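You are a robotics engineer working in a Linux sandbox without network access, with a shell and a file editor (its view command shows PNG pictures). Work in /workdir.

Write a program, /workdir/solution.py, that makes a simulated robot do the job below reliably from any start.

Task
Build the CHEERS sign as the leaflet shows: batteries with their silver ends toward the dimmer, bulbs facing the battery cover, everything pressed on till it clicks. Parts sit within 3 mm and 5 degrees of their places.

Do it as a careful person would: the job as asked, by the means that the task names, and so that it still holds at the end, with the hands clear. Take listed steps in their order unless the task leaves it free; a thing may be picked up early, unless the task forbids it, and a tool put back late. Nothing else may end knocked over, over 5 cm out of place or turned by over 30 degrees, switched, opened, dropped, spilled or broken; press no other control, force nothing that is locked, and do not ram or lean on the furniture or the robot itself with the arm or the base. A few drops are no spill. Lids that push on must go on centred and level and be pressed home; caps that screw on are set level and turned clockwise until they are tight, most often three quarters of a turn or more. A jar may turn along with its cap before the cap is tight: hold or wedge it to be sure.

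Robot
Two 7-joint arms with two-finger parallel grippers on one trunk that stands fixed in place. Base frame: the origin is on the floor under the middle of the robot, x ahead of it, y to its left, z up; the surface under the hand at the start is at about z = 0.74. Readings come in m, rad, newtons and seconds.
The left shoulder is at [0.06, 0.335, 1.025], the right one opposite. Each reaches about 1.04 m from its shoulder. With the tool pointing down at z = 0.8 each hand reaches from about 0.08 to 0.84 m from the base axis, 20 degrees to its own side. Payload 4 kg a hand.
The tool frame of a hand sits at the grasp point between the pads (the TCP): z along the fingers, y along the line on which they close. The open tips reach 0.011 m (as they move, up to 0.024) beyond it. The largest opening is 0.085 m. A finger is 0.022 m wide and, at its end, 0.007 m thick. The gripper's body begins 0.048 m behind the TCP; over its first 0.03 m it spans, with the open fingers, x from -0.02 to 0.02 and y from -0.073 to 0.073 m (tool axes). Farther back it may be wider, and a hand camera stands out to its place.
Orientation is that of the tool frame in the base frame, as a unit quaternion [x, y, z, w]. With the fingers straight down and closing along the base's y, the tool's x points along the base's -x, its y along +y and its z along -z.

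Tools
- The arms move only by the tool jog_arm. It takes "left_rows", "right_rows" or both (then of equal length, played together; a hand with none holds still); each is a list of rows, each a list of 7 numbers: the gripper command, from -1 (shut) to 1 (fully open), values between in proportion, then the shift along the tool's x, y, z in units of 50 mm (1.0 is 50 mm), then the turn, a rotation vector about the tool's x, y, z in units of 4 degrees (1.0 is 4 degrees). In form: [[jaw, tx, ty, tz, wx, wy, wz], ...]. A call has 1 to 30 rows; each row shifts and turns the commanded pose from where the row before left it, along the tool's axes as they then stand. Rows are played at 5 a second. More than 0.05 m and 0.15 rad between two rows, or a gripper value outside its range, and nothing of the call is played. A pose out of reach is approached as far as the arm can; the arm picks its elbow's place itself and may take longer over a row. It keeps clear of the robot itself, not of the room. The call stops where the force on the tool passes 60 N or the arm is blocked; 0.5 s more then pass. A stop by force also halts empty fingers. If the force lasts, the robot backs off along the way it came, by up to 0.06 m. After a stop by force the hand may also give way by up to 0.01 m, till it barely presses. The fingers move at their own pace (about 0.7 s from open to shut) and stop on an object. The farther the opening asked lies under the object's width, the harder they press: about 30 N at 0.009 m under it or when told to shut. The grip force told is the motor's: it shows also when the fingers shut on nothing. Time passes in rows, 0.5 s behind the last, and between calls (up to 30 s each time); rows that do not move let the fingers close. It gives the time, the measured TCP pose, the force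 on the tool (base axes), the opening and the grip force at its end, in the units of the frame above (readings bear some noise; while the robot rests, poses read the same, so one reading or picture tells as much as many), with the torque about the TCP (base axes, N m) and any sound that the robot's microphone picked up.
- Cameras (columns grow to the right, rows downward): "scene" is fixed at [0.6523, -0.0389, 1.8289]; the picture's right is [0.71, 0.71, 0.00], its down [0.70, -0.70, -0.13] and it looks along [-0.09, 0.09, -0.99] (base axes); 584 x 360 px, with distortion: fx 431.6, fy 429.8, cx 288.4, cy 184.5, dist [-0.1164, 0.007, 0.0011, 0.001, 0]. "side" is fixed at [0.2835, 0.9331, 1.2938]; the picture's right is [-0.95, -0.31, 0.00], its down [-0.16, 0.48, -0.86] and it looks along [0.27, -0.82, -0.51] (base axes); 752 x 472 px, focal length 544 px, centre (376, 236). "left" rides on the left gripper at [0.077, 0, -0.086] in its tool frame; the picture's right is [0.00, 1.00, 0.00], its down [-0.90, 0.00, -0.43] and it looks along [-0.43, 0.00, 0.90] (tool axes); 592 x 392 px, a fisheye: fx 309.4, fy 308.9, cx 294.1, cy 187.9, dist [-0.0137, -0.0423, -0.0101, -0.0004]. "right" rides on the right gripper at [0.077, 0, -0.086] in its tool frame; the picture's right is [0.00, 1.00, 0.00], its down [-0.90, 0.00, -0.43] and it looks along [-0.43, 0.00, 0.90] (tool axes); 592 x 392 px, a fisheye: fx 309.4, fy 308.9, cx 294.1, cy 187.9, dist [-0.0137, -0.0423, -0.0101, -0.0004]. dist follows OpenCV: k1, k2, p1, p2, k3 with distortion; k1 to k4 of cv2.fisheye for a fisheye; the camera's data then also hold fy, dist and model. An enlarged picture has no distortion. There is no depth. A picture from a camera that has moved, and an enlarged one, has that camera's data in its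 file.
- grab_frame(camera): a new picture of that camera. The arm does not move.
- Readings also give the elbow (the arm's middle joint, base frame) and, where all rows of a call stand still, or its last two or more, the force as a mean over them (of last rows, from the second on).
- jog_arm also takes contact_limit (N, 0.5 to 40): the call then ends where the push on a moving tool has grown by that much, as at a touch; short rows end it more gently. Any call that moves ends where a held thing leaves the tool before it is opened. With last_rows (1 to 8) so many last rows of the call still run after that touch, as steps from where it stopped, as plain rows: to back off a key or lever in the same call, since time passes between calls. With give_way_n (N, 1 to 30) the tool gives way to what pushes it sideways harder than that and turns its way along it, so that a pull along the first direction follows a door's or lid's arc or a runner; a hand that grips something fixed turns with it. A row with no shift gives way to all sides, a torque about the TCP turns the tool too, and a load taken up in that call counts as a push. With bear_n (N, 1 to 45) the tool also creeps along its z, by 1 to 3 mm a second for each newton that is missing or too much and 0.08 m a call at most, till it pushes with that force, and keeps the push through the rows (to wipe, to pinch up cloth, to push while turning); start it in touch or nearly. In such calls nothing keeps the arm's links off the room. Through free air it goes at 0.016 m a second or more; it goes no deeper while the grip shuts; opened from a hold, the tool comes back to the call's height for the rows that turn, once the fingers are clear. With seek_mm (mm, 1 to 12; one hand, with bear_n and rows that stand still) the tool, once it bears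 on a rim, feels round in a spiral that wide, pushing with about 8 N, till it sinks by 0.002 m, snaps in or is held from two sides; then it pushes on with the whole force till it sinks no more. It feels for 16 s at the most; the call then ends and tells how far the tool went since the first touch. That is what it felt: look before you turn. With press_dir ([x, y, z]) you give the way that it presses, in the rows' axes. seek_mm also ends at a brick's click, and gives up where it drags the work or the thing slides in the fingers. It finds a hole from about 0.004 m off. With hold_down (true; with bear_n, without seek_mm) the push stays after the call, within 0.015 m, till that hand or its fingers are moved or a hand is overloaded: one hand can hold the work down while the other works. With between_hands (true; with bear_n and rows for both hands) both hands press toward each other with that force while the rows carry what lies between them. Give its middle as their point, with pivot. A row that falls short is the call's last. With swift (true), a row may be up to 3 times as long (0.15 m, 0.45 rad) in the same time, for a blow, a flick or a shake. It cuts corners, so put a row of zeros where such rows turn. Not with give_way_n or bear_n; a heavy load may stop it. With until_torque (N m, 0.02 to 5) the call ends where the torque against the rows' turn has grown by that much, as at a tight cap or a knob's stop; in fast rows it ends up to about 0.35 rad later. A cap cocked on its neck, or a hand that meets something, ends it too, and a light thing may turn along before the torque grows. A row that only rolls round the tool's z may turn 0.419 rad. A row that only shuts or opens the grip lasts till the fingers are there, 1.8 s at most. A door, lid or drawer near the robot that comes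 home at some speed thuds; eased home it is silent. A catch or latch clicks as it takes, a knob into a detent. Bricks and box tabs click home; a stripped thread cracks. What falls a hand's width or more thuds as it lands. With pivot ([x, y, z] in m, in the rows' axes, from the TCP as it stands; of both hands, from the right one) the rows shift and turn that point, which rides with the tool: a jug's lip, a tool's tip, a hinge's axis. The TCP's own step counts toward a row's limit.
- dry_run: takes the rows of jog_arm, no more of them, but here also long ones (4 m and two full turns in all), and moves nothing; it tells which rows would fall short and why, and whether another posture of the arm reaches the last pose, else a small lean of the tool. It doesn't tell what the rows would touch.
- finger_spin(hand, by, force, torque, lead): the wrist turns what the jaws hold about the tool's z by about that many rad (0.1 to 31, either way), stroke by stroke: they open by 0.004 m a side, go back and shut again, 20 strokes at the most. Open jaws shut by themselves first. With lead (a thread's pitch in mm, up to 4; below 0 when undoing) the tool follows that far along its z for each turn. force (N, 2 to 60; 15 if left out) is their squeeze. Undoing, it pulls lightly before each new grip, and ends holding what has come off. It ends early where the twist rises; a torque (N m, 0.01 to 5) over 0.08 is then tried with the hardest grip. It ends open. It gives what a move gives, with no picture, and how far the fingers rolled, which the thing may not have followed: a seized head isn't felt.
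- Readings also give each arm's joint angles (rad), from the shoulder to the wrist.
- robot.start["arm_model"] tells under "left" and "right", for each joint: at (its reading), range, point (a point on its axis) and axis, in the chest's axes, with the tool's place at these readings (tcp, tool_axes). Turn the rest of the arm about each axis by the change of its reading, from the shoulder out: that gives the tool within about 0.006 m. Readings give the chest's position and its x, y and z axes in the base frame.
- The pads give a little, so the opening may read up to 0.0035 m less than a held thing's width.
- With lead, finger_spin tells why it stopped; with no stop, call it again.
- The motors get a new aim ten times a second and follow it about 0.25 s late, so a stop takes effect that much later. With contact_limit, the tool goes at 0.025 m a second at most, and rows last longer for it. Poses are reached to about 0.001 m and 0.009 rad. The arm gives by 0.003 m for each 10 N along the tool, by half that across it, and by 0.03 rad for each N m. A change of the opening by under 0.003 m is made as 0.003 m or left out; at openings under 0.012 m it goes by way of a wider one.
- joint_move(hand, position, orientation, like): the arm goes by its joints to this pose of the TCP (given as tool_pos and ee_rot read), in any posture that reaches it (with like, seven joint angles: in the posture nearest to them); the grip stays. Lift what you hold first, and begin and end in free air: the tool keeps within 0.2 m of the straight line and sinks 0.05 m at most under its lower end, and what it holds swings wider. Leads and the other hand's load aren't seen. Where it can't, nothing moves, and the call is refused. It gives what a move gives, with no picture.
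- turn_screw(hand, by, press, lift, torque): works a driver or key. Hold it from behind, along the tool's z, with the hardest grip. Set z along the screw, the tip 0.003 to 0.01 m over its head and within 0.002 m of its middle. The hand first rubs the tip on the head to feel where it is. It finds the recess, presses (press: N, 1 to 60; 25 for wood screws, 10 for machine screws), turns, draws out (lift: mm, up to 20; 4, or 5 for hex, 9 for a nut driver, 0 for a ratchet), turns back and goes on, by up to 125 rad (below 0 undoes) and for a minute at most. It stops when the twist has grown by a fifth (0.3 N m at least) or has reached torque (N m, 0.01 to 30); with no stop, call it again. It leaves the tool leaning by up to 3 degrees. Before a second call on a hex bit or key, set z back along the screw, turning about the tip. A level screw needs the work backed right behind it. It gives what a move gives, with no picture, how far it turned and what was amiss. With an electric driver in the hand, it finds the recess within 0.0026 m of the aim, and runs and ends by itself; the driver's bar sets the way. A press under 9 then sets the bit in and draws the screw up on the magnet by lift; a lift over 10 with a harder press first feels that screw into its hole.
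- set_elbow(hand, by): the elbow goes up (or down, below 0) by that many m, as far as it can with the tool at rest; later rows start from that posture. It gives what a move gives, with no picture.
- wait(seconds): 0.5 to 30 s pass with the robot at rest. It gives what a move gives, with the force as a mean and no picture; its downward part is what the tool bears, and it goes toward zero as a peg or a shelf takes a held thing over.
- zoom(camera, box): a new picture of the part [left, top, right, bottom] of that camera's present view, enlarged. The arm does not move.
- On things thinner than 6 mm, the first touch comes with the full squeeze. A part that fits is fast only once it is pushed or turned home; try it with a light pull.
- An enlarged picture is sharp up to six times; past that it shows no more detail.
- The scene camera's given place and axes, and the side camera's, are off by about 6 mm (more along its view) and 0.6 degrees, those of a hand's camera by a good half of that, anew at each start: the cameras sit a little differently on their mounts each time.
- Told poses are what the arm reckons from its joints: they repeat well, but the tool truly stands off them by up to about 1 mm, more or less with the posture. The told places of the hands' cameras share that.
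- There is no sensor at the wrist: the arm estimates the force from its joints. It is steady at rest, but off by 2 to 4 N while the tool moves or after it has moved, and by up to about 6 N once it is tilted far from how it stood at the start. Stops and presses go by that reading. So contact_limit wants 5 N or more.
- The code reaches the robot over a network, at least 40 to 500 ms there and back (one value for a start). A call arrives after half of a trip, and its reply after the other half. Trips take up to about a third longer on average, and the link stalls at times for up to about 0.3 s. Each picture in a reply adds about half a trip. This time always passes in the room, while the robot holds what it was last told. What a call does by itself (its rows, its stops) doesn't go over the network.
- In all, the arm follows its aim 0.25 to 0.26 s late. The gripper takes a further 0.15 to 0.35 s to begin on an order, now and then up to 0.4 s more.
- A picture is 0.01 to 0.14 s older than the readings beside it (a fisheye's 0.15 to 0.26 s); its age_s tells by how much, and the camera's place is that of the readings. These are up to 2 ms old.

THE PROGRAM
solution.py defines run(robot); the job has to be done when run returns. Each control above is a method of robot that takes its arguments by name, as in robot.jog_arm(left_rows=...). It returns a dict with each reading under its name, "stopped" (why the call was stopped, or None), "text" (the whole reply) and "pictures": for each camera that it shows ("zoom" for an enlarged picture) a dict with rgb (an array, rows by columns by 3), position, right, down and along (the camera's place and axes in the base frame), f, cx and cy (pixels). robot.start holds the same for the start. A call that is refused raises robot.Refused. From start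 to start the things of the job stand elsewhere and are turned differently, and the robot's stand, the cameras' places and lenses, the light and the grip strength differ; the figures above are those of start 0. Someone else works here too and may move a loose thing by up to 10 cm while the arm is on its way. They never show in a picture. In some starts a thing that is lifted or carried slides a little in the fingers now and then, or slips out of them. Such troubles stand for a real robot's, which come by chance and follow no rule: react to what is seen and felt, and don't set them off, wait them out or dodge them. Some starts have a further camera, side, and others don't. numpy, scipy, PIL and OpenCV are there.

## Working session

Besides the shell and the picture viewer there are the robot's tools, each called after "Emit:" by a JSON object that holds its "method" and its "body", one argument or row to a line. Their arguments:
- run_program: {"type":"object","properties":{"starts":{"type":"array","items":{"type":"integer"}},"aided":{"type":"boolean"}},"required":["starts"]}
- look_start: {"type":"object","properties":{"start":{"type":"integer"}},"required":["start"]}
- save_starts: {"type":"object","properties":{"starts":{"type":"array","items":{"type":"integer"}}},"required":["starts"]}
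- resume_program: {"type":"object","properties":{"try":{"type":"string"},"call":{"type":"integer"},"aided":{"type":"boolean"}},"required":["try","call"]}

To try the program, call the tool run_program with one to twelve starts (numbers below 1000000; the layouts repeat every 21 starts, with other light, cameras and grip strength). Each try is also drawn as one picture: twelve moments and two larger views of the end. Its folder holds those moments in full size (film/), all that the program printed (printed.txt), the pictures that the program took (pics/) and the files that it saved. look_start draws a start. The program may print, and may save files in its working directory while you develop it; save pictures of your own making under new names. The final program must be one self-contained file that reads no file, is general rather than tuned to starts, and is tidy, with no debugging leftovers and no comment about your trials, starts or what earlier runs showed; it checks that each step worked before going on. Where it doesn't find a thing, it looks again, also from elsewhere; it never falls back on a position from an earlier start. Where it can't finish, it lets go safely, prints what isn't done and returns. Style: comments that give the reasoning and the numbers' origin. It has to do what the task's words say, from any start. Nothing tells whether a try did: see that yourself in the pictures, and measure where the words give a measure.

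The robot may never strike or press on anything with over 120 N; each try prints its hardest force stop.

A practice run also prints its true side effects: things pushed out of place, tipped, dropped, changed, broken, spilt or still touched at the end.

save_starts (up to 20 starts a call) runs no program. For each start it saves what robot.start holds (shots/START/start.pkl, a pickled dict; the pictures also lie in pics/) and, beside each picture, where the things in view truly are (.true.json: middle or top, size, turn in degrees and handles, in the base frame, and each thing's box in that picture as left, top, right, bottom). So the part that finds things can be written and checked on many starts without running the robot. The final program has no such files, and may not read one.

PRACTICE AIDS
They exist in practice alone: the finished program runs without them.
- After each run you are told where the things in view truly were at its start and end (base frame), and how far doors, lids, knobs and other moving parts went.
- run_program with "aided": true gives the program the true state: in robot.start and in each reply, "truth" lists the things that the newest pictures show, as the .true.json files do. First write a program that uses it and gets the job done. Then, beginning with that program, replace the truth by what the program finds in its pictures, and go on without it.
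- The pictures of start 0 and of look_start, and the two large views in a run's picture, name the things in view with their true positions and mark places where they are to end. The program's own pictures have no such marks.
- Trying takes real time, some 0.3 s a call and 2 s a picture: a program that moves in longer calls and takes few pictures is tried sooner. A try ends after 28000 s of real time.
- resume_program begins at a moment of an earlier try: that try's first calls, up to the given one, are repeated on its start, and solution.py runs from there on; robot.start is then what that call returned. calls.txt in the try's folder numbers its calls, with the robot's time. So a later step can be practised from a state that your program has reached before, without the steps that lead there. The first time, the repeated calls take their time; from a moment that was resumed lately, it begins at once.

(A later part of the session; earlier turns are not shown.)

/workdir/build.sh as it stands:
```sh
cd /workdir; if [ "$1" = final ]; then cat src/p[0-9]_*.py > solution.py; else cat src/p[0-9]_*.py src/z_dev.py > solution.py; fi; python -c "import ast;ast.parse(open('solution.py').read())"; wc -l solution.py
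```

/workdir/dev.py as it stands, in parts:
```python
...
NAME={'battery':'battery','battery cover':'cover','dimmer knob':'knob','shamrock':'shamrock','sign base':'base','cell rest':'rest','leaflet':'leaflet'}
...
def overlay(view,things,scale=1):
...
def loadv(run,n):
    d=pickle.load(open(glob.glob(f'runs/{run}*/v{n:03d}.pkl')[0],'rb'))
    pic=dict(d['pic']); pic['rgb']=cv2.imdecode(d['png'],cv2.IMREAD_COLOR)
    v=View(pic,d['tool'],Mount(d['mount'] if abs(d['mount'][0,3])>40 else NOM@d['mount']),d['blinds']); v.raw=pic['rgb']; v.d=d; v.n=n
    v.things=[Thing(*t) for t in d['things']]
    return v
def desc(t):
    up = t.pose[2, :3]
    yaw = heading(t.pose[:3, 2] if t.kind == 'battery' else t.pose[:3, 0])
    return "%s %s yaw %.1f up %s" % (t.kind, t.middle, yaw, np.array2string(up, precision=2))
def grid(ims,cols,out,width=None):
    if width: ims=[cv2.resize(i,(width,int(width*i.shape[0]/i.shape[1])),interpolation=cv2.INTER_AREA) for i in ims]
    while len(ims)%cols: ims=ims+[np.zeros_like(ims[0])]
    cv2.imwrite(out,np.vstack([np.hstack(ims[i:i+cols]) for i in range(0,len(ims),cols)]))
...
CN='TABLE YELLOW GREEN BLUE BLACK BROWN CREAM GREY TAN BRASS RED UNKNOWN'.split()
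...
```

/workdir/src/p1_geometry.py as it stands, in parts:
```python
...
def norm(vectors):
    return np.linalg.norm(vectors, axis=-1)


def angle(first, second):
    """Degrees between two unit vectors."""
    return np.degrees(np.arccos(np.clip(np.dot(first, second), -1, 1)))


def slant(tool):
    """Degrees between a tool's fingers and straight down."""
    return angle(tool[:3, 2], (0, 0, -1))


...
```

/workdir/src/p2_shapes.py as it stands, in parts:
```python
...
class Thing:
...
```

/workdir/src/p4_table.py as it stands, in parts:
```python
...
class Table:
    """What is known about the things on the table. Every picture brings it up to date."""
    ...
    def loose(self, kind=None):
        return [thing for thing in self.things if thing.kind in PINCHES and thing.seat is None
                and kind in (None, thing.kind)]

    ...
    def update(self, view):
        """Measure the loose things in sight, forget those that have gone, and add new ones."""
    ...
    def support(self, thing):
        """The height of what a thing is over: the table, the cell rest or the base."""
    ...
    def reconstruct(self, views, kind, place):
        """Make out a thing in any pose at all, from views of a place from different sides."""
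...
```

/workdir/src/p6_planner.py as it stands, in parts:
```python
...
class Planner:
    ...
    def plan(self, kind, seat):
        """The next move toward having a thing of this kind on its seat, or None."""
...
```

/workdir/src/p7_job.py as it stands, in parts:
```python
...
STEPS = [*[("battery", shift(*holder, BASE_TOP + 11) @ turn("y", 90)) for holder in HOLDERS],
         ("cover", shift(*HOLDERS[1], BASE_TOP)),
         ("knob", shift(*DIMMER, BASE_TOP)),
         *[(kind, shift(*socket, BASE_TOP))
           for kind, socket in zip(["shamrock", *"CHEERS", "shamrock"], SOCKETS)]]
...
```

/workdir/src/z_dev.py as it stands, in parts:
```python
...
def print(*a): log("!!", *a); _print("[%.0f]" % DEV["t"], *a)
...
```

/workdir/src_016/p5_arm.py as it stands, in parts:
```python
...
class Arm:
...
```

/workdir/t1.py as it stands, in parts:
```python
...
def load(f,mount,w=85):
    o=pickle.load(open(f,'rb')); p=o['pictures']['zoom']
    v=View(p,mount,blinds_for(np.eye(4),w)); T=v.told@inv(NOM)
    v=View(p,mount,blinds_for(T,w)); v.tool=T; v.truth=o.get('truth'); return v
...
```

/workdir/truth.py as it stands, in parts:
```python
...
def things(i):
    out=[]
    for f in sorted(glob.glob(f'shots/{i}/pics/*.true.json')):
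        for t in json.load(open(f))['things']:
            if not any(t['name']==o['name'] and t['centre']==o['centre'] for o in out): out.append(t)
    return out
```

View /workdir/v/a.png

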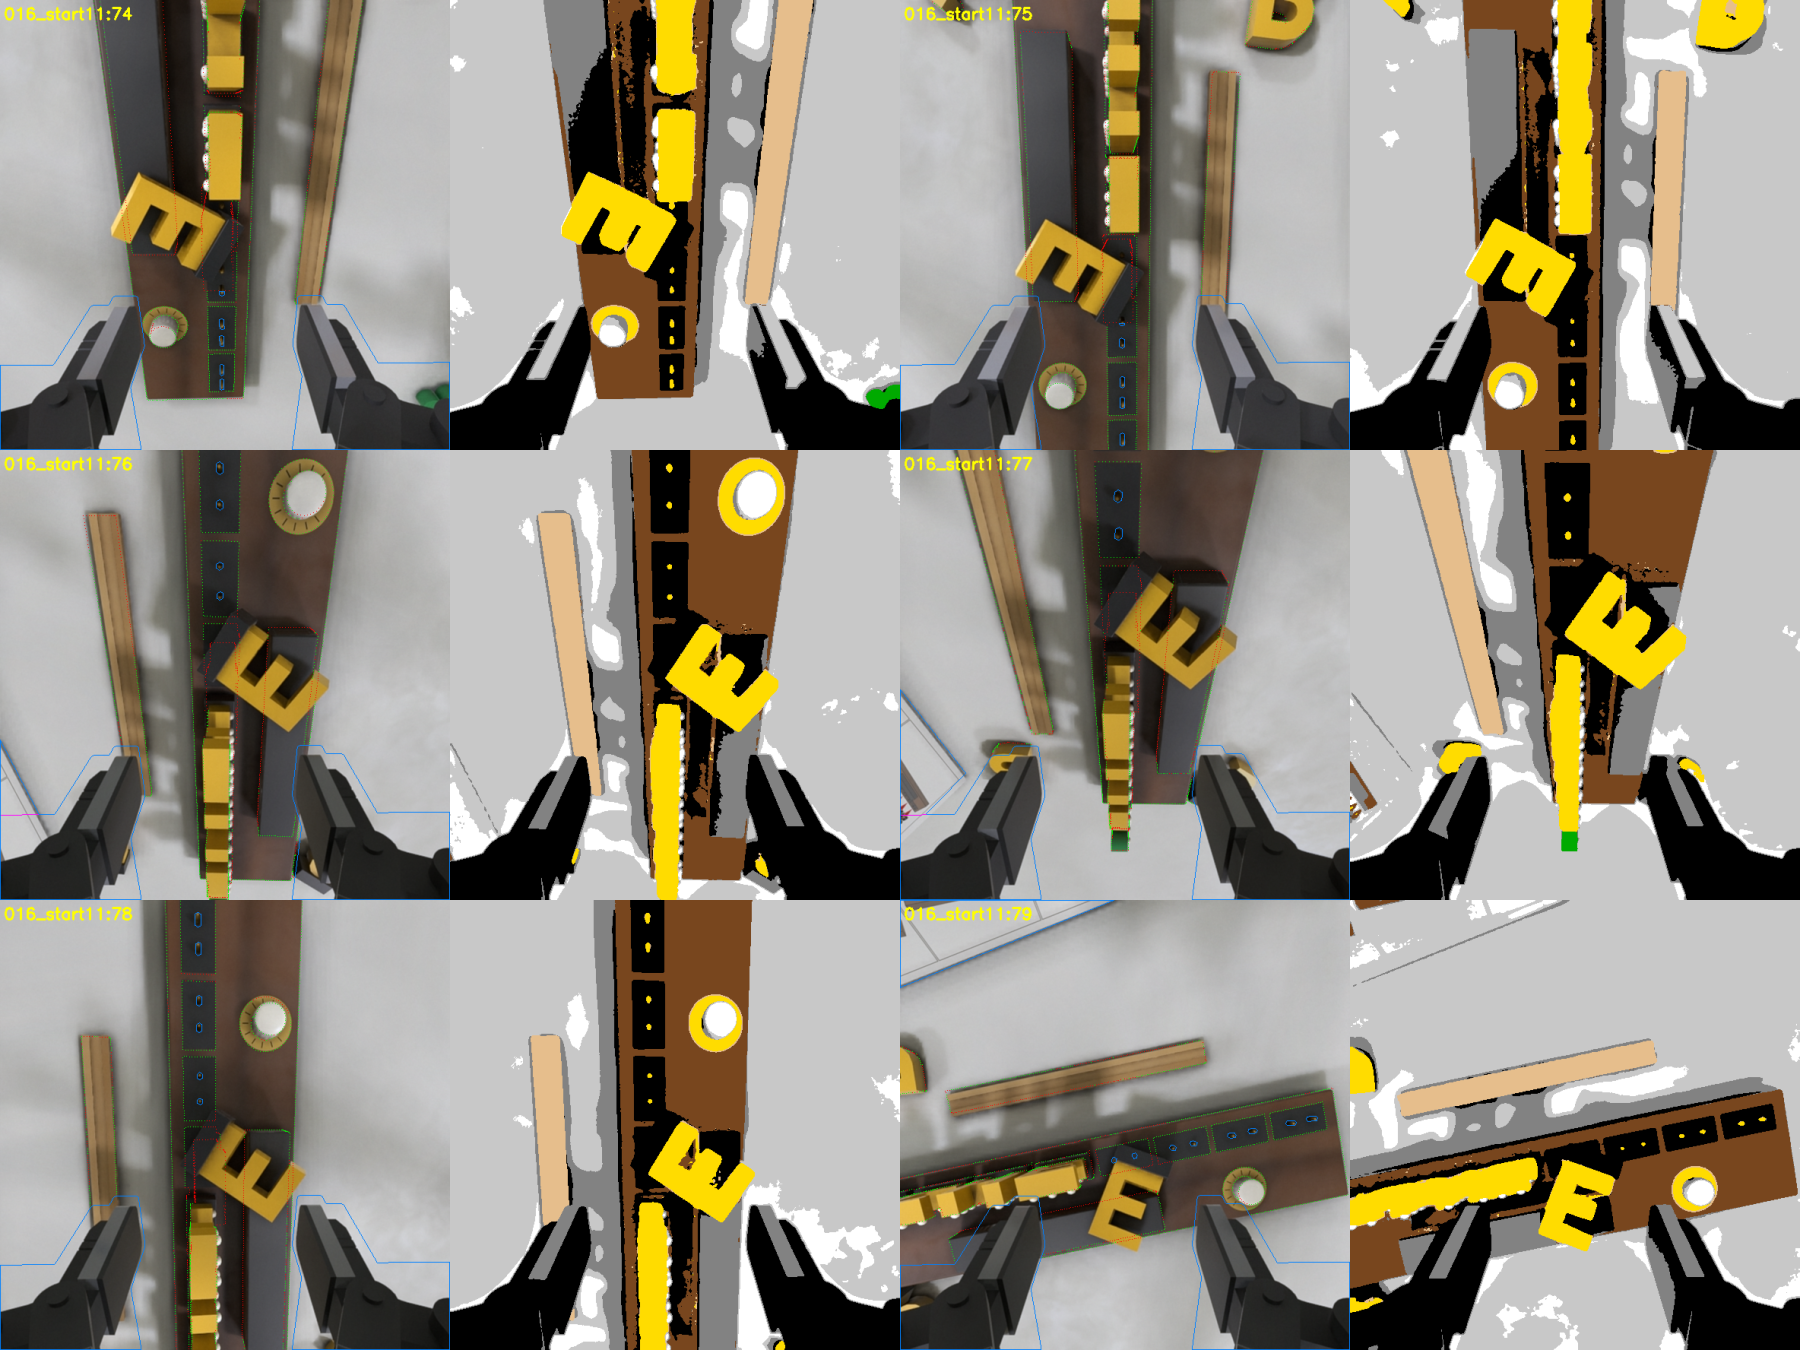

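```bash
cd /workdir && export OMP_NUM_THREADS=1 && cat > tr.py <<'E'
# python tr.py RUN kind n n n : reconstruct
from dev import *
from tg import truth_of
run,kind=sys.argv[1:3]; ns=list(map(int,sys.argv[3:]))
vs=[loadv(run,n) for n in ns]
tb=Table(k for k,_ in STEPS); tb.things=vs[-1].things; tb.base=next(t for t in tb.things if t.kind=='base')
for t in tb.things:
    if t.seat is not None: tb.wanted[t.kind]-=1
T=vs[0].d['truth']; T=T['things'] if isinstance(T,dict) else T
T=[x for x in T if (NAME.get(x['name']) or x['name'][0].upper())==kind]
for x in T: print(x['name'],x['centre'],x['yaw'],x.get('tilt'))
fixed=[t for t in tb.things if t.seat is not None and t.kind==kind]
x=[x for x in T if all(norm(np.array(x['centre'])*1000-t.middle)>15 for t in fixed)][0]
C=np.array(x['centre'])*1000
tb.things=[t for t in tb.things if not(t.kind==kind and t.seat is None and norm(t.middle-C)<80)]
for v in vs:
    tb.puzzles=[]; tb.update(v); print(v.n,[(desc(t),round(t.match,2)) for t in tb.loose() if norm(t.middle-C)<80],[(CN[c],p) for c,p in tb.puzzles])
t0=time.time(); tb.reconstruct(vs,kind,C+(10,-15,0)); print('%.1f s'%(time.time()-t0))
for t in tb.loose():
    if norm(t.middle-C)<80: print(desc(t),'%.2f'%t.match,t.askew,'tilt %.0f'%angle(t.pose[:3,2],(0,0,1)),t.middle-C, 'support',tb.support(t))
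grid([overlay(v,tb.things,1) for v in vs],len(vs),'v/a.png',600)
pickle.dump([(t.kind,t.pose,t.seat,t.match,t.askew) for t in tb.things],open('/tmp/tr.pkl','wb'))
E
python tr.py 016_start11 E 74 76 79
```

```text
e letter [0.552, 0.222, 0.798] -121.0 76
e letter [0.583, 0.275, 0.804] -90.0 0
74 [('E [548.28 215.24 776.64] yaw -119.7 up [ 0.    1.   -0.03]', np.float64(0.7))] [('YELLOW', array([542.61, 217.59, 766.  ]))]
76 [('E [548.28 215.24 776.64] yaw -119.7 up [ 0.    1.   -0.03]', np.float64(0.7))] [('YELLOW', array([541.66, 258.35, 766.  ]))]
79 [('E [548.28 215.24 776.64] yaw -119.7 up [ 0.    1.   -0.03]', np.float64(0.7))] [('YELLOW', array([539.85, 248.39, 766.  ])), ('TAN', array([660.72, 247.82, 766.  ]))]
7.7 s
E [551.56 222.46 799.28] yaw -120.6 up [0.16 0.95 0.26] 0.98 True tilt 75 [-0.44  0.46  1.28] support 26.0
```

View /workdir/v/a.png

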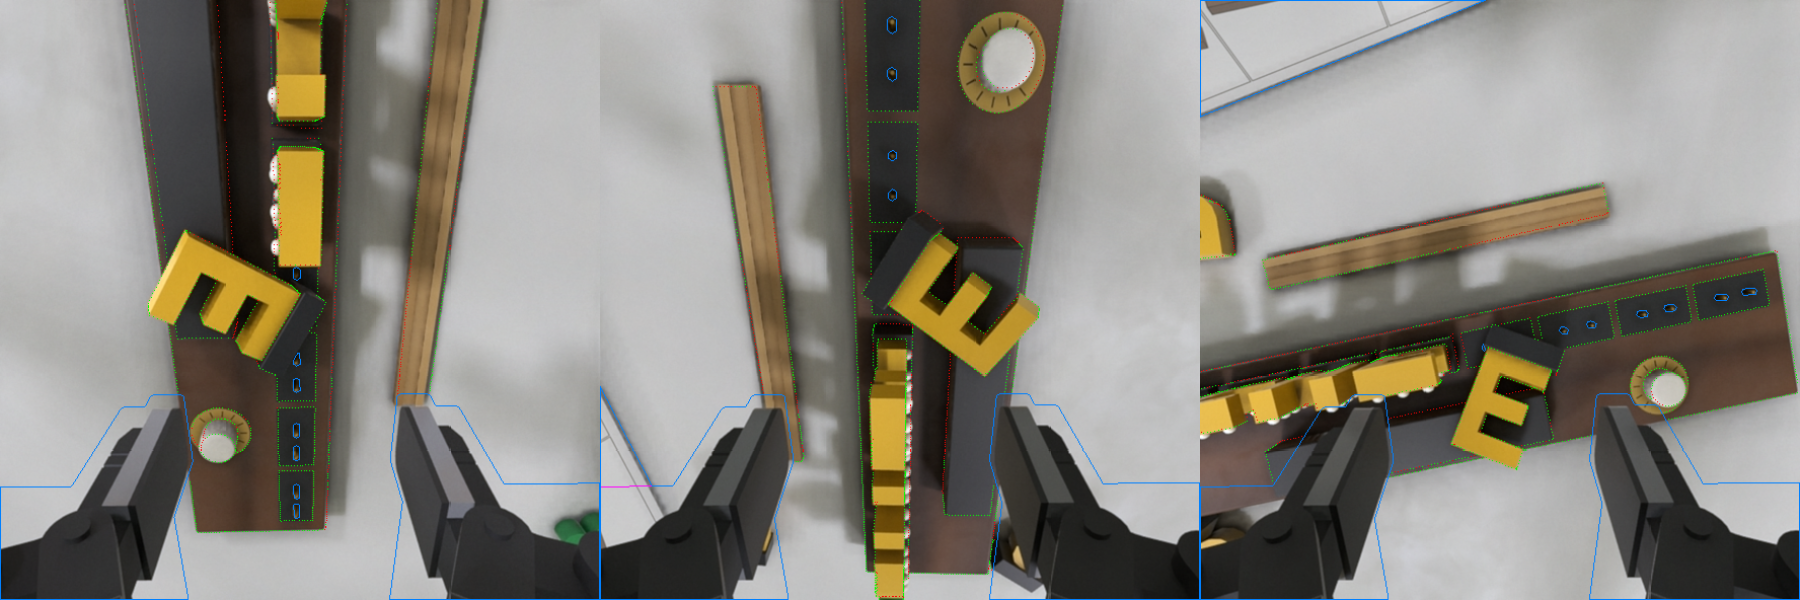

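```bash
cd /workdir && export OMP_NUM_THREADS=1 && cat > tp.py <<'E'
from dev import *
class R: pass
r=R(); r.start=pickle.load(open('shots/11/start.pkl','rb'))
arms=[Arm(r,'left'),Arm(r,'right')]; tb=Table(k for k,_ in STEPS)
for k,p,s,m,a in pickle.load(open('/tmp/tr.pkl','rb')): tb.things.append(Thing(k,p,s,m,askew=a))
tb.base=next(t for t in tb.things if t.kind=='base')
pl=Planner(arms,tb)
for a in arms: a.joints=pl.PARKED
kind,seat=STEPS[int(sys.argv[1])]
for n in range(5):
    t0=time.time(); m=pl.plan(kind,tb.base.pose@seat)
    if not m: print('none',time.time()-t0); break
    g=m.grasp; print(desc(g.thing),g.arm.side,g.pinch,g.opening,'slant %.0f'%slant(g.tool),'->',desc(Thing(g.thing.kind,m.target)),m.final,'%.1f'%(time.time()-t0))
    g.thing.pose=m.target; g.thing.askew=False
    if m.final: break
E
python tp.py 9
```

```text
E [551.56 222.46 799.28] yaw -120.6 up [0.16 0.95 0.26] left Pinch(middle=(0, 0, 13), axis=0, width=47, depths=(8, 3.5, 1.5), cost=0, fitting=0, leeway=7) 54.0 slant 24 -> E [405.43 208.09 750.64] yaw -90.0 up [ 0.    1.   -0.03] False 0.3
E [405.43 208.09 750.64] yaw -90.0 up [ 0.    1.   -0.03] left Pinch(middle=(0, 0, 13), axis=0, width=47, depths=(8, 3.5, 1.5), cost=0, fitting=0, leeway=7) 61 slant 0 -> E [405.43 248.09 750.64] yaw -30.0 up [ 0.    1.   -0.03] False 0.8
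E [405.43 248.09 750.64] yaw -30.0 up [ 0.    1.   -0.03] left Pinch(middle=(0, 0, 13), axis=0, width=47, depths=(8, 3.5, 1.5), cost=0, fitting=0, leeway=7) 61 slant 33 -> E [405.43 248.09 778.  ] yaw 0.0 up [0. 0. 1.] False 0.2
E [405.43 248.09 778.  ] yaw 0.0 up [0. 0. 1.] left Pinch(middle=(0, -0.7, 50), axis=1, width=17.5, depths=(10,), cost=0, fitting=20, leeway=7) 31.5 slant 0 -> E [582.49 221.14 804.  ] yaw -89.9 up [0. 0. 1.] True 0.1
```

```bash
cd /workdir && sh build.sh
```

```text
1958 solution.py
```

Emit:
{"method": "run_program", "body": {
  "starts": [12,13,14,15,16,17],
  "aided": true
}}

```text
start 12: the program ran to its end; ended at 2048 s after 909 calls; force stops 0; side effects: none; picture: runs/017_start12/film.png
truly, at the start (base frame, m): battery middle [0.573, 0.397, 0.747], turned 9.0 degrees; battery middle [0.656, -0.179, 0.747], turned 33.0 degrees; battery middle [0.477, 0.143, 0.747], turned 113.0 degrees; battery cover middle [0.768, 0.166, 0.751], turned -86.0 degrees; dimmer knob middle [0.698, -0.243, 0.749], turned -80.0 degrees; shamrock middle [0.534, -0.286, 0.751], turned -174.0 degrees; c letter middle [0.798, -0.315, 0.751], turned 168.0 degrees; h letter middle [0.643, 0.552, 0.751], turned 87.0 degrees; e letter middle [0.486, 0.513, 0.751], turned -84.0 degrees; e letter middle [0.745, -0.131, 0.751], turned 101.0 degrees; r letter middle [0.723, 0.391, 0.751], turned -16.0 degrees; s letter middle [0.479, 0.382, 0.751], turned 56.0 degrees; shamrock middle [0.429, 0.043, 0.751], turned 102.0 degrees; sign base middle [0.605, 0.1, 0.762], turned -90.0 degrees; cell rest middle [0.715, 0.1, 0.743], turned -90.0 degrees
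truly, at the end (base frame, m): battery middle [0.472, 0.2, 0.777], turned -145.0 degrees; battery middle [0.425, 0.167, 0.777], turned -145.0 degrees; battery middle [0.52, 0.234, 0.777], turned -145.0 degrees; battery cover middle [0.472, 0.201, 0.778], turned -145.0 degrees; dimmer knob middle [0.331, 0.101, 0.775], turned -129.0 degrees; shamrock middle [0.534, -0.286, 0.751], turned -174.0 degrees; c letter middle [0.577, 0.211, 0.804], turned -144.0 degrees; h letter middle [0.449, 0.194, 0.827], turned -30.0 degrees; e letter middle [0.486, 0.513, 0.751], turned -84.0 degrees; e letter middle [0.745, -0.131, 0.751], turned 101.0 degrees; r letter middle [0.723, 0.391, 0.751], turned -16.0 degrees; s letter middle [0.479, 0.382, 0.751], turned 56.0 degrees; shamrock middle [0.621, 0.242, 0.802], turned -144.0 degrees; sign base middle [0.451, 0.156, 0.762], turned -145.0 degrees
[695] Setback: the H lies otherwise than was thought
[836] Setback: the H does not click home
[941] Setback: the H does not click home
[966] Setback: the H lies otherwise than was thought
[1057] Setback: the H does not click home
[1158] Setback: the H does not click home
[1258] Setback: the H does not click home
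[1359] Setback: the H does not click home
[1460] Setback: the H does not click home
[1572] Setback: the H does not click home
[1689] Setback: the H does not click home
[1803] Setback: the H does not click home
[1916] Setback: the H does not click home
[2028] Setback: the H does not click home
[2028] Giving up, as the H does not click home. Not done: H, E, E, R, S, shamrock
[2048] END pictures 132

start 13: the program ran to its end; ended at 1444 s after 737 calls; force stops 0; side effects: none; picture: runs/017_start13/film.png
truly, at the start (base frame, m): battery middle [0.692, -0.013, 0.747], turned -76.0 degrees; battery middle [0.745, -0.021, 0.747], turned -119.0 degrees; battery middle [0.789, 0.15, 0.747], turned -134.0 degrees; battery cover middle [0.709, 0.135, 0.751], turned -88.0 degrees; dimmer knob middle [0.665, -0.11, 0.749], turned 80.0 degrees; shamrock middle [0.526, -0.216, 0.751], turned 80.0 degrees; c letter middle [0.378, -0.196, 0.751], turned -17.0 degrees; h letter middle [0.533, 0.547, 0.751], turned -64.0 degrees; e letter middle [0.671, 0.437, 0.751], turned 148.0 degrees; e letter middle [0.43, 0.074, 0.751], turned -153.0 degrees; r letter middle [0.436, 0.31, 0.751], turned 104.0 degrees; s letter middle [0.642, 0.625, 0.751], turned -31.0 degrees; shamrock middle [0.513, -0.106, 0.751], turned -61.0 degrees; sign base middle [0.555, 0.2, 0.762], turned -90.0 degrees; cell rest middle [0.665, 0.2, 0.743], turned -90.0 degrees
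truly, at the end (base frame, m): battery middle [0.532, 0.301, 0.777], turned -90.0 degrees; battery middle [0.532, 0.243, 0.777], turned -90.0 degrees; battery middle [0.532, 0.185, 0.777], turned -90.0 degrees; battery cover middle [0.531, 0.243, 0.778], turned -90.0 degrees; dimmer knob middle [0.531, 0.07, 0.775], turned 84.0 degrees; shamrock middle [0.582, 0.011, 0.802], turned -90.0 degrees; c letter middle [0.582, 0.335, 0.804], turned -90.0 degrees; h letter middle [0.582, 0.281, 0.804], turned -90.0 degrees; e letter middle [0.582, 0.173, 0.804], turned -90.0 degrees; e letter middle [0.582, 0.227, 0.804], turned -90.0 degrees; r letter middle [0.582, 0.119, 0.804], turned -91.0 degrees; s letter middle [0.582, 0.065, 0.804], turned -90.0 degrees; shamrock middle [0.582, 0.389, 0.802], turned -90.0 degrees; sign base middle [0.555, 0.2, 0.762], turned -90.0 degrees; cell rest middle [0.665, 0.2, 0.743], turned -90.0 degrees
[566] Setback: the C has slipped out of the fingers
[627] Setback: the C is not where it was
[1100] Setback: the R has slipped out of the fingers
[1444] END pictures 103

start 14: the program ran to its end; ended at 1713 s after 767 calls; force stops 0; side effects: none; picture: runs/017_start14/film.png
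truly, at the start (base frame, m): battery middle [0.708, 0.467, 0.747], turned 25.0 degrees; battery middle [0.479, -0.05, 0.747], turned -12.0 degrees; battery middle [0.774, 0.087, 0.747], turned 83.0 degrees; battery cover middle [0.813, 0.308, 0.751], turned -86.0 degrees; dimmer knob middle [0.825, 0.011, 0.749], turned 20.0 degrees; shamrock middle [0.707, -0.089, 0.751], turned 157.0 degrees; c letter middle [0.453, 0.018, 0.751], turned -102.0 degrees; h letter middle [0.741, 0.54, 0.751], turned 31.0 degrees; e letter middle [0.468, 0.37, 0.751], turned 6.0 degrees; e letter middle [0.456, 0.197, 0.751], turned -139.0 degrees; r letter middle [0.737, 0.609, 0.751], turned 78.0 degrees; s letter middle [0.483, 0.571, 0.751], turned -61.0 degrees; shamrock middle [0.605, -0.112, 0.751], turned -4.0 degrees; sign base middle [0.605, 0.25, 0.762], turned -90.0 degrees; cell rest middle [0.715, 0.309, 0.743], turned -85.0 degrees
truly, at the end (base frame, m): battery middle [0.581, 0.351, 0.777], turned -90.0 degrees; battery middle [0.581, 0.293, 0.777], turned -89.0 degrees; battery middle [0.581, 0.235, 0.777], turned -90.0 degrees; battery cover middle [0.581, 0.293, 0.778], turned -90.0 degrees; dimmer knob middle [0.581, 0.12, 0.775], turned 29.0 degrees; shamrock middle [0.632, 0.061, 0.802], turned -90.0 degrees; c letter middle [0.632, 0.385, 0.804], turned -90.0 degrees; h letter middle [0.632, 0.331, 0.804], turned -90.0 degrees; e letter middle [0.632, 0.277, 0.804], turned -90.0 degrees; e letter middle [0.632, 0.223, 0.804], turned -90.0 degrees; r letter middle [0.632, 0.169, 0.804], turned -89.0 degrees; s letter middle [0.632, 0.115, 0.804], turned -90.0 degrees; shamrock middle [0.632, 0.439, 0.802], turned -90.0 degrees; sign base middle [0.605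, 0.25, 0.762], turned -90.0 degrees
[296] Setback: the fingers did not close on the battery as they should
[312] Setback: the battery is not where it was
[479] Setback: the knob has slipped out of the fingers
[951] Setback: the E met something above the table
[1050] Setback: the E has slipped out of the fingers
[1120] Setback: the E has slipped out of the fingers
[1428] Setback: the S has slipped out of the fingers
[1713] END pictures 106

start 15: the program ran to its end; ended at 1619 s after 728 calls; force stops 0; side effects: none; picture: runs/017_start15/film.png
truly, at the start (base frame, m): battery middle [0.756, 0.336, 0.747], turned 125.0 degrees; battery middle [0.75, 0.236, 0.747], turned 71.0 degrees; battery middle [0.453, 0.004, 0.747], turned 64.0 degrees; battery cover middle [0.745, 0.098, 0.751], turned -66.0 degrees; dimmer knob middle [0.757, -0.147, 0.749], turned 180.0 degrees; shamrock middle [0.363, -0.231, 0.751], turned -38.0 degrees; c letter middle [0.586, -0.196, 0.751], turned -70.0 degrees; h letter middle [0.462, 0.394, 0.751], turned -92.0 degrees; e letter middle [0.487, 0.482, 0.751], turned 81.0 degrees; e letter middle [0.47, -0.389, 0.751], turned -2.0 degrees; r letter middle [0.668, 0.329, 0.751], turned 151.0 degrees; s letter middle [0.638, 0.465, 0.751], turned 100.0 degrees; shamrock middle [0.436, -0.089, 0.751], turned 111.0 degrees; sign base middle [0.555, 0.1, 0.762], turned -90.0 degrees; cell rest middle [0.665, 0.1, 0.743], turned -90.0 degrees
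truly, at the end (base frame, m): battery middle [0.532, 0.085, 0.777], turned -90.0 degrees; battery middle [0.531, 0.143, 0.777], turned -90.0 degrees; battery middle [0.531, 0.201, 0.777], turned -90.0 degrees; battery cover middle [0.531, 0.143, 0.778], turned -90.0 degrees; dimmer knob middle [0.531, -0.03, 0.775], turned 167.0 degrees; shamrock middle [0.582, -0.089, 0.802], turned -90.0 degrees; c letter middle [0.582, 0.235, 0.804], turned -90.0 degrees; h letter middle [0.582, 0.181, 0.804], turned -90.0 degrees; e letter middle [0.582, 0.127, 0.804], turned -90.0 degrees; e letter middle [0.582, 0.073, 0.804], turned -90.0 degrees; r letter middle [0.582, 0.019, 0.804], turned -90.0 degrees; s letter middle [0.582, -0.035, 0.804], turned -90.0 degrees; shamrock middle [0.582, 0.289, 0.802], turned -89.0 degrees; sign base middle [0.555, 0.1, 0.762], turned -90.0 degrees
[677] Setback: the C does not click home
[1619] END pictures 105

start 16: the program ran to its end; ended at 1829 s after 863 calls; force stops 0; side effects: none; picture: runs/017_start16/film.png
truly, at the start (base frame, m): battery middle [0.453, 0.115, 0.747], turned 106.0 degrees; battery middle [0.775, 0.452, 0.747], turned -60.0 degrees; battery middle [0.739, -0.038, 0.747], turned -119.0 degrees; battery cover middle [0.782, 0.199, 0.751], turned -94.0 degrees; dimmer knob middle [0.498, 0.145, 0.749], turned -129.0 degrees; shamrock middle [0.497, -0.104, 0.751], turned -88.0 degrees; c letter middle [0.399, -0.144, 0.751], turned 103.0 degrees; h letter middle [0.655, 0.441, 0.751], turned 87.0 degrees; e letter middle [0.491, 0.367, 0.751], turned 98.0 degrees; e letter middle [0.627, -0.18, 0.751], turned -20.0 degrees; r letter middle [0.564, 0.569, 0.751], turned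 158.0 degrees; s letter middle [0.537, 0.408, 0.751], turned 68.0 degrees; shamrock middle [0.745, -0.173, 0.751], turned -37.0 degrees; sign base middle [0.605, 0.15, 0.762], turned -90.0 degrees; cell rest middle [0.715, 0.15, 0.743], turned -90.0 degrees
truly, at the end (base frame, m): battery middle [0.581, 0.251, 0.777], turned -90.0 degrees; battery middle [0.581, 0.135, 0.777], turned -90.0 degrees; battery middle [0.581, 0.193, 0.777], turned -90.0 degrees; battery cover middle [0.581, 0.193, 0.778], turned -90.0 degrees; dimmer knob middle [0.581, 0.02, 0.775], turned -162.0 degrees; shamrock middle [0.632, 0.339, 0.802], turned -90.0 degrees; c letter middle [0.632, 0.285, 0.804], turned -90.0 degrees; h letter middle [0.632, 0.231, 0.804], turned -90.0 degrees; e letter middle [0.632, 0.123, 0.804], turned -90.0 degrees; e letter middle [0.632, 0.177, 0.804], turned -90.0 degrees; r letter middle [0.632, 0.069, 0.804], turned -90.0 degrees; s letter middle [0.632, 0.015, 0.804], turned -90.0 degrees; shamrock middle [0.632, -0.039, 0.802], turned -90.0 degrees; sign base middle [0.605, 0.15, 0.762], turned -90.0 degrees
[505] Setback: the C has slipped out of the fingers
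[666] Setback: the C has slid too far in the fingers
[864] Setback: the H is not where it was
[1048] Setback: the E has slipped out of the fingers
[1829] END pictures 142

start 17: the program ran to its end; ended at 2100 s after 1002 calls; force stops 0; side effects: none; picture: runs/017_start17/film.png
truly, at the start (base frame, m): battery middle [0.638, 0.577, 0.747], turned -158.0 degrees; battery middle [0.672, -0.037, 0.747], turned 108.0 degrees; battery middle [0.45, 0.325, 0.747], turned -117.0 degrees; battery cover middle [0.728, 0.233, 0.751], turned -78.0 degrees; dimmer knob middle [0.673, 0.071, 0.749], turned 7.0 degrees; shamrock middle [0.751, -0.03, 0.751], turned 19.0 degrees; c letter middle [0.597, -0.069, 0.751], turned 47.0 degrees; h letter middle [0.752, 0.47, 0.751], turned -21.0 degrees; e letter middle [0.469, 0.728, 0.751], turned 75.0 degrees; e letter middle [0.393, -0.011, 0.751], turned -163.0 degrees; r letter middle [0.716, 0.415, 0.751], turned -120.0 degrees; s letter middle [0.381, 0.442, 0.751], turned 91.0 degrees; shamrock middle [0.662, -0.205, 0.751], turned 145.0 degrees; sign base middle [0.555, 0.25, 0.762], turned -90.0 degrees; cell rest middle [0.665, 0.25, 0.743], turned -90.0 degrees
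truly, at the end (base frame, m): battery middle [0.528, 0.297, 0.777], turned -92.0 degrees; battery middle [0.526, 0.239, 0.777], turned -91.0 degrees; battery middle [0.529, 0.355, 0.777], turned -91.0 degrees; battery cover middle [0.527, 0.297, 0.778], turned -91.0 degrees; dimmer knob middle [0.409, 0.127, 0.751], turned 136.0 degrees; shamrock middle [0.751, -0.03, 0.751], turned 19.0 degrees; c letter middle [0.597, -0.069, 0.751], turned 47.0 degrees; h letter middle [0.752, 0.47, 0.751], turned -21.0 degrees; e letter middle [0.469, 0.728, 0.751], turned 75.0 degrees; e letter middle [0.393, -0.011, 0.751], turned -163.0 degrees; r letter middle [0.716, 0.415, 0.751], turned -120.0 degrees; s letter middle [0.381, 0.442, 0.751], turned 91.0 degrees; shamrock middle [0.662, -0.205, 0.751], turned 145.0 degrees; sign base middle [0.55, 0.253, 0.762], turned -91.0 degrees; cell rest middle [0.665, 0.25, 0.743], turned -90.0 degrees
[387] Setback: the knob does not click home
[437] Setback: the knob lies otherwise than was thought
[453] Setback: the fingers did not close on the knob as they should
[517] Setback: the knob is not where it was
[1303] Setback: the knob does not click home
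[1363] Setback: the fingers did not close on the knob as they should
[1431] Setback: the knob has slipped out of the fingers
[1498] Setback: the fingers did not close on the knob as they should
[1541] Setback: the knob is not where it was
[1620] Setback: the knob is not where it was
[1701] Setback: the fingers did not close on the knob as they should
[1766] Setback: the fingers did not close on the knob as they should
[1850] Setback: the knob is not where it was
[2084] Setback: the knob does not click home
[2084] Giving up, as the knob does not click home. Not done: knob, shamrock, C, H, E, E, R, S, shamrock
[2100] END pictures 245
```

```bash
cd /workdir && python lg.py 017_start12 600 1060 all | cut -c1-190
```

```text
== runs/017_start12
[ 600.3] v48 base True [-0.3 -4.4 0. 0. 0. -0.1] 0.28 0.97
[ 600.3] v48 grip [-0.5 -0.1 14.4] d [-0.7 -0.1 0. ] [-0.1 -0. -0.1] 0.37 0.96 w 17.5
[ 607.4] lower h -0.5 False err [-0.4 -0.3] [ 0.3 -0.1 -0. ]
[ 608.5] v49 grip [-0.5 -0.1 14.4] d [-0. 0. 0.] [-0. 0. -0.] 0.29 0.95 w 17.5
[ 612.0] lower h 1.1 False err [-0.2 0.4] [-0.2 0.1 0. ]
[ 614.6] ~ jog_arm {'bear_n': 25} heard: snap
[ 614.6] press 25 {} True [-0.2 -0.4 -0. ]
[ 619.2] confirmed C after 1
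[ 619.2] truth c letter [0.632, 0.235, 0.804] -89.0 0 mine [631.5 235.5 804. ] 0
[ 619.2] TAKE left H [643.3 552.3 750.6] yaw 87.1 down pinch 1 slant 0 lean 0 open 61
[ 636.6] lower h -0.2 True err [ 0. -0.9] [ 0.1 -0. 0.1]
[ 640.2] PUT H [454.7 300.5 750.6] yaw 60.0 down
[ 644.6] v52 grip [-0.4 0. 13.3] d [-0.5 0. 0.1] [ 0.1 -0.2 -0.1] 0.72 0.98 w 46.8
[ 653.0] ~ jog_arm {'contact_limit': 6} stopped in row 11 (left hand): touch
[ 653.0] lower h 4.3 False err [-0.1 -0.3] [0.1 0.2 0. ]
[ 656.1] TAKE left H [454.7 300.5 750.6] yaw 60.0 down pinch 1 slant 33 lean 0 open 61
[ 667.2] EXAMINE H [456.2 299.5 750.6] from v54
[ 689.2] v56 base True [-0. 0. 0. 0. 0. -0.] 0.14 0.59
[ 689.2] TAKE left H [454.8 300. 750.6] yaw 60.0 down pinch 1 slant 33 lean 0 open 61
[ 695.3] !! Setback: the H lies otherwise than was thought
[ 695.3] TAKE left H [455.9 299.6 750.6] yaw -119.8 up [ 0. -1. -0.03] pinch 1 slant 33 lean 0 open 61
[ 708.1] lower h 0.2 False err [ 0. -0.4] [ 0. -0.1 0.2]
[ 711.6] PUT H [456.2 219.8 778. ] yaw 150.0 std
[ 722.5] v59 grip [-0.2 -0.1 18.1] d [-0.1 -0.1 -0. ] [-0. -0. -0.2] 0.82 0.94 w 46.8
[ 730.8] ~ jog_arm {'contact_limit': 6} stopped in row 10 (left hand): touch
[ 730.8] lower h 5.0 False err [ 0.2 -0.2] [ 0.2 -0. 0.1]
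[ 734.4] TAKE left H [456.2 219.8 778. ] yaw 150.0 std pinch 0 slant 0 lean 0 open 32
[ 746.3] v60 base True [0.1 3.8 0. 0. 0. 0.1] 0.09 1.00
[ 755.6] lower h -0.3 False err [ 0.5 -0.2] [ 0.1 -0. -0.4]
[ 758.8] FIT H
[ 768.8] v61 base True [-1.1 -5.4 0. 0. 0. -0. ] 0.27 0.97
[ 768.8] v61 grip [-0.4 -1.5 13.9] d [ 0.1 -1.5 -0. ] [0. 0. 0.] 0.38 0.96 w 17.5
[ 777.9] lower h -0.3 False err [-0. 0.1] [-0.1 0. 0. ]
[ 779.0] v62 grip [-1.5 -1.5 13.9] d [-1.1 0. 0. ] [-0. 0. 0.] 0.25 0.97 w 17.5
[ 782.8] ~ jog_arm {'contact_limit': 6} stopped in row 8 (left hand): touch
[ 782.8] lower h 1.4 False err [ 0. -1.] [ 0. -0.1 -0. ]
[ 785.4] press 25 {} False [ 0.3 -0.9 -0.4]
[ 788.0] v63 grip [-2.3 -1.3 13.9] d [-0.8 0.2 -0. ] [ 0. -0. -0.] 0.16 1.00 w 17.5
[ 790.2] lower h 1.8 False err [ 0.5 -1.7] [-0.3 0.1 -0.1]
[ 807.4] ~ jog_arm {'bear_n': 25, 'seek_mm': 4} the left tool went since the first touch: [0.0, -0.0004, -0.0002]
[ 807.4] press 25 {'seek_mm': 4} False [ 0.3 -2.3 0.7]
[ 810.0] press 30 {} False [ 0.9 -2.1 -1.1]
[ 812.5] v64 grip [-3.4 -1.2 13.9] d [-1.1 0.1 -0. ] [ 0. 0. -0.] 0.16 1.00 w 17.5
[ 814.7] lower h 1.3 False err [-0. -1.8] [-0. -0.2 -0.1]
[ 831.9] ~ jog_arm {'bear_n': 25, 'seek_mm': 5} the left tool went since the first touch: [-0.0006, 0.0012, -0.0003]
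[ 831.9] press 25 {'seek_mm': 5} False [-0.5 -0.8 0.1]
[ 834.5] press 35 {} False [ -0.3 1.5 -11.4]
[ 836.5] !! Setback: the H does not click home
[ 838.9] PUT H [454.5 181. 778. ] yaw 150.0 std
[ 848.8] v65 grip [-4.4 -1.4 13.9] d [-1. -0.2 -0. ] [ 0.1 -0. -0.1] 0.43 0.64 w 17.5 UNTRUSTED
[ 857.2] lower h 0.2 False err [ 0.4 -0.2] [-0.3 0. 0.3]
[ 860.4] TAKE left H [454.5 181. 778. ] yaw 150.0 std pinch 0 slant 0 lean 0 open 32
[ 872.7] lower h 0.4 False err [ 0.1 -0.3] [ 0.1 -0. 0. ]
[ 876.0] FIT H
[ 883.6] v67 grip [-0.1 -1.6 14.6] d [ 0.2 -1.6 0. ] [-0. 0. -0.1] 0.36 0.96 w 17.5
[ 883.6] v67 * moved rest [717.7 100.7 743. ] yaw 91.0 std [ 4. -0.1 0. ]
[ 892.7] lower h -0.3 False err [ 0.8 -0. ] [ 0.4 -0.1 0.2]
[ 893.8] v68 grip [ 0. -1.6 23.4] d [0.1 0. 8.8] [ 0. 0. -0.] 0.28 0.99 w 17.5
[ 896.6] lower h -0.6 False err [ 0.2 -0. ] [-0.1 0.1 -0.1]
[ 899.2] press 25 {} False [ 0.8 -0.3 -10.6]
[ 902.0] v69 grip [-1.5 -1.5 23.4] d [-1.5 0.1 -0. ] [ 0. -0. -0.] 0.23 0.98 w 17.5
[ 904.2] lower h 0.3 False err [ 0.2 -0.2] [-0.1 -0.1 -0. ]
[ 922.2] ~ jog_arm {'bear_n': 25, 'seek_mm': 4} the left tool went since the first touch: [-0.0008, 0.0001, -0.0002]
[ 922.2] press 25 {'seek_mm': 4} False [-0.2 -1.2 -9.1]
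[ 924.8] press 30 {} False [ 0.4 -1.5 -11.2]
[ 927.7] v70 grip [-2.7 -1.1 23.4] d [-1.2 0.3 -0. ] [ 0. -0. -0.] 0.21 1.00 w 17.5
[ 929.8] lower h -0.2 False err [-0.2 1.1] [ 0. -0.1 0.3]
[ 936.3] ~ jog_arm {'bear_n': 25, 'seek_mm': 5} the left tool went since the first touch: [-0.0002, -0.0042, -0.0104] / stopped in row 10 (left hand): it sank and bears a
[ 936.3] press 25 {'seek_mm': 5} False [ 0.2 -3.1 -11.5]
[ 938.9] press 35 {} False [ 0.8 -3.3 -13.5]
[ 940.9] !! Setback: the H does not click home
[ 943.3] PUT H [453.7 182.2 778. ] yaw 150.0 std
[ 951.1] v71 base True [-2.8 5.4 0. 0. 0. 0.1] 0.07 1.00
[ 951.1] v71 grip [-5.7 -0.7 23.4] d [-3. 0.5 0. ] [-0. 0.1 -0. ] 0.47 0.73 w 17.5 UNTRUSTED
[ 959.5] lower h 0.4 False err [-1.3 0.2] [ 0. -0.1 0.1]
[ 962.5] TAKE left H [453.7 182.2 778. ] yaw 150.0 std pinch 0 slant 0 lean 0 open 32
[ 965.9] v72 * moved H [457.2 187.5 778. ] yaw 141.8 std [3.5 5.3 0. ]
[ 965.9] !! Setback: the H lies otherwise than was thought
[ 965.9] TAKE left H [457.2 187.5 778. ] yaw 141.8 std pinch 0 slant 16 lean 0 open 32
[ 979.4] lower h 0.5 False err [-0.1 0.4] [ 0. -0.1 -0.2]
[ 982.5] FIT H
[ 989.6] v74 base True [ 2.9 -5.3 0. 0. 0. -0. ] 0.23 0.96
[ 989.6] v74 grip [ 0.5 -1.6 14.5] d [ 0.1 -1.6 0. ] [-0.2 0. 0.1] 0.44 0.96 w 17.5
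[ 998.6] lower h 0.4 False err [-0.2 -0.8] [-0.1 -0.2 -0. ]
[ 999.7] v75 grip [-0.7 -1.6 14.5] d [-1.2 -0. -0. ] [ 0. -0. -0.] 0.17 1.00 w 17.5
[1003.4] ~ jog_arm {'contact_limit': 6} stopped in row 8 (left hand): touch
[1003.4] lower h 1.5 False err [-0.1 -1.3] [-0. 0.1 -0.1]
[1006.0] press 25 {} False [ 0.7 -1.4 -0.3]
[1008.5] v76 grip [-1.2 -1.3 14.5] d [-0.5 0.3 -0. ] [ 0. -0. -0.] 0.09 1.00 w 17.5
[1010.7] lower h 2.0 False err [ 0.2 -1.4] [-0.6 0. -0. ]
[1027.9] ~ jog_arm {'bear_n': 25, 'seek_mm': 4} the left tool went since the first touch: [0.0017, 0.0003, -0.0006]
[1027.9] press 25 {'seek_mm': 4} False [ 1.9 -1.3 0.7]
[1030.5] press 30 {} False [ 2.9 -1.4 -0.2]
[1033.0] v77 grip [-2.5 -0.8 14.5] d [-1.3 0.5 -0. ] [ 0.1 -0. -0.1] 0.16 0.75 w 18.0
[1035.5] lower h 1.9 False err [1.7 0.1] [-0.2 -0.5 0. ]
[1052.5] ~ jog_arm {'bear_n': 25, 'seek_mm': 5} the left tool went since the first touch: [-0.0034, -0.004, -0.0008]
[1052.5] press 25 {'seek_mm': 5} False [-2. -4. 1.]
[1055.1] press 35 {} False [ 0.6 -2.8 -7.1]
[1056.9] !! Setback: the H does not click home
[1059.3] PUT H [453.7 183.6 778. ] yaw 150.0 std
```

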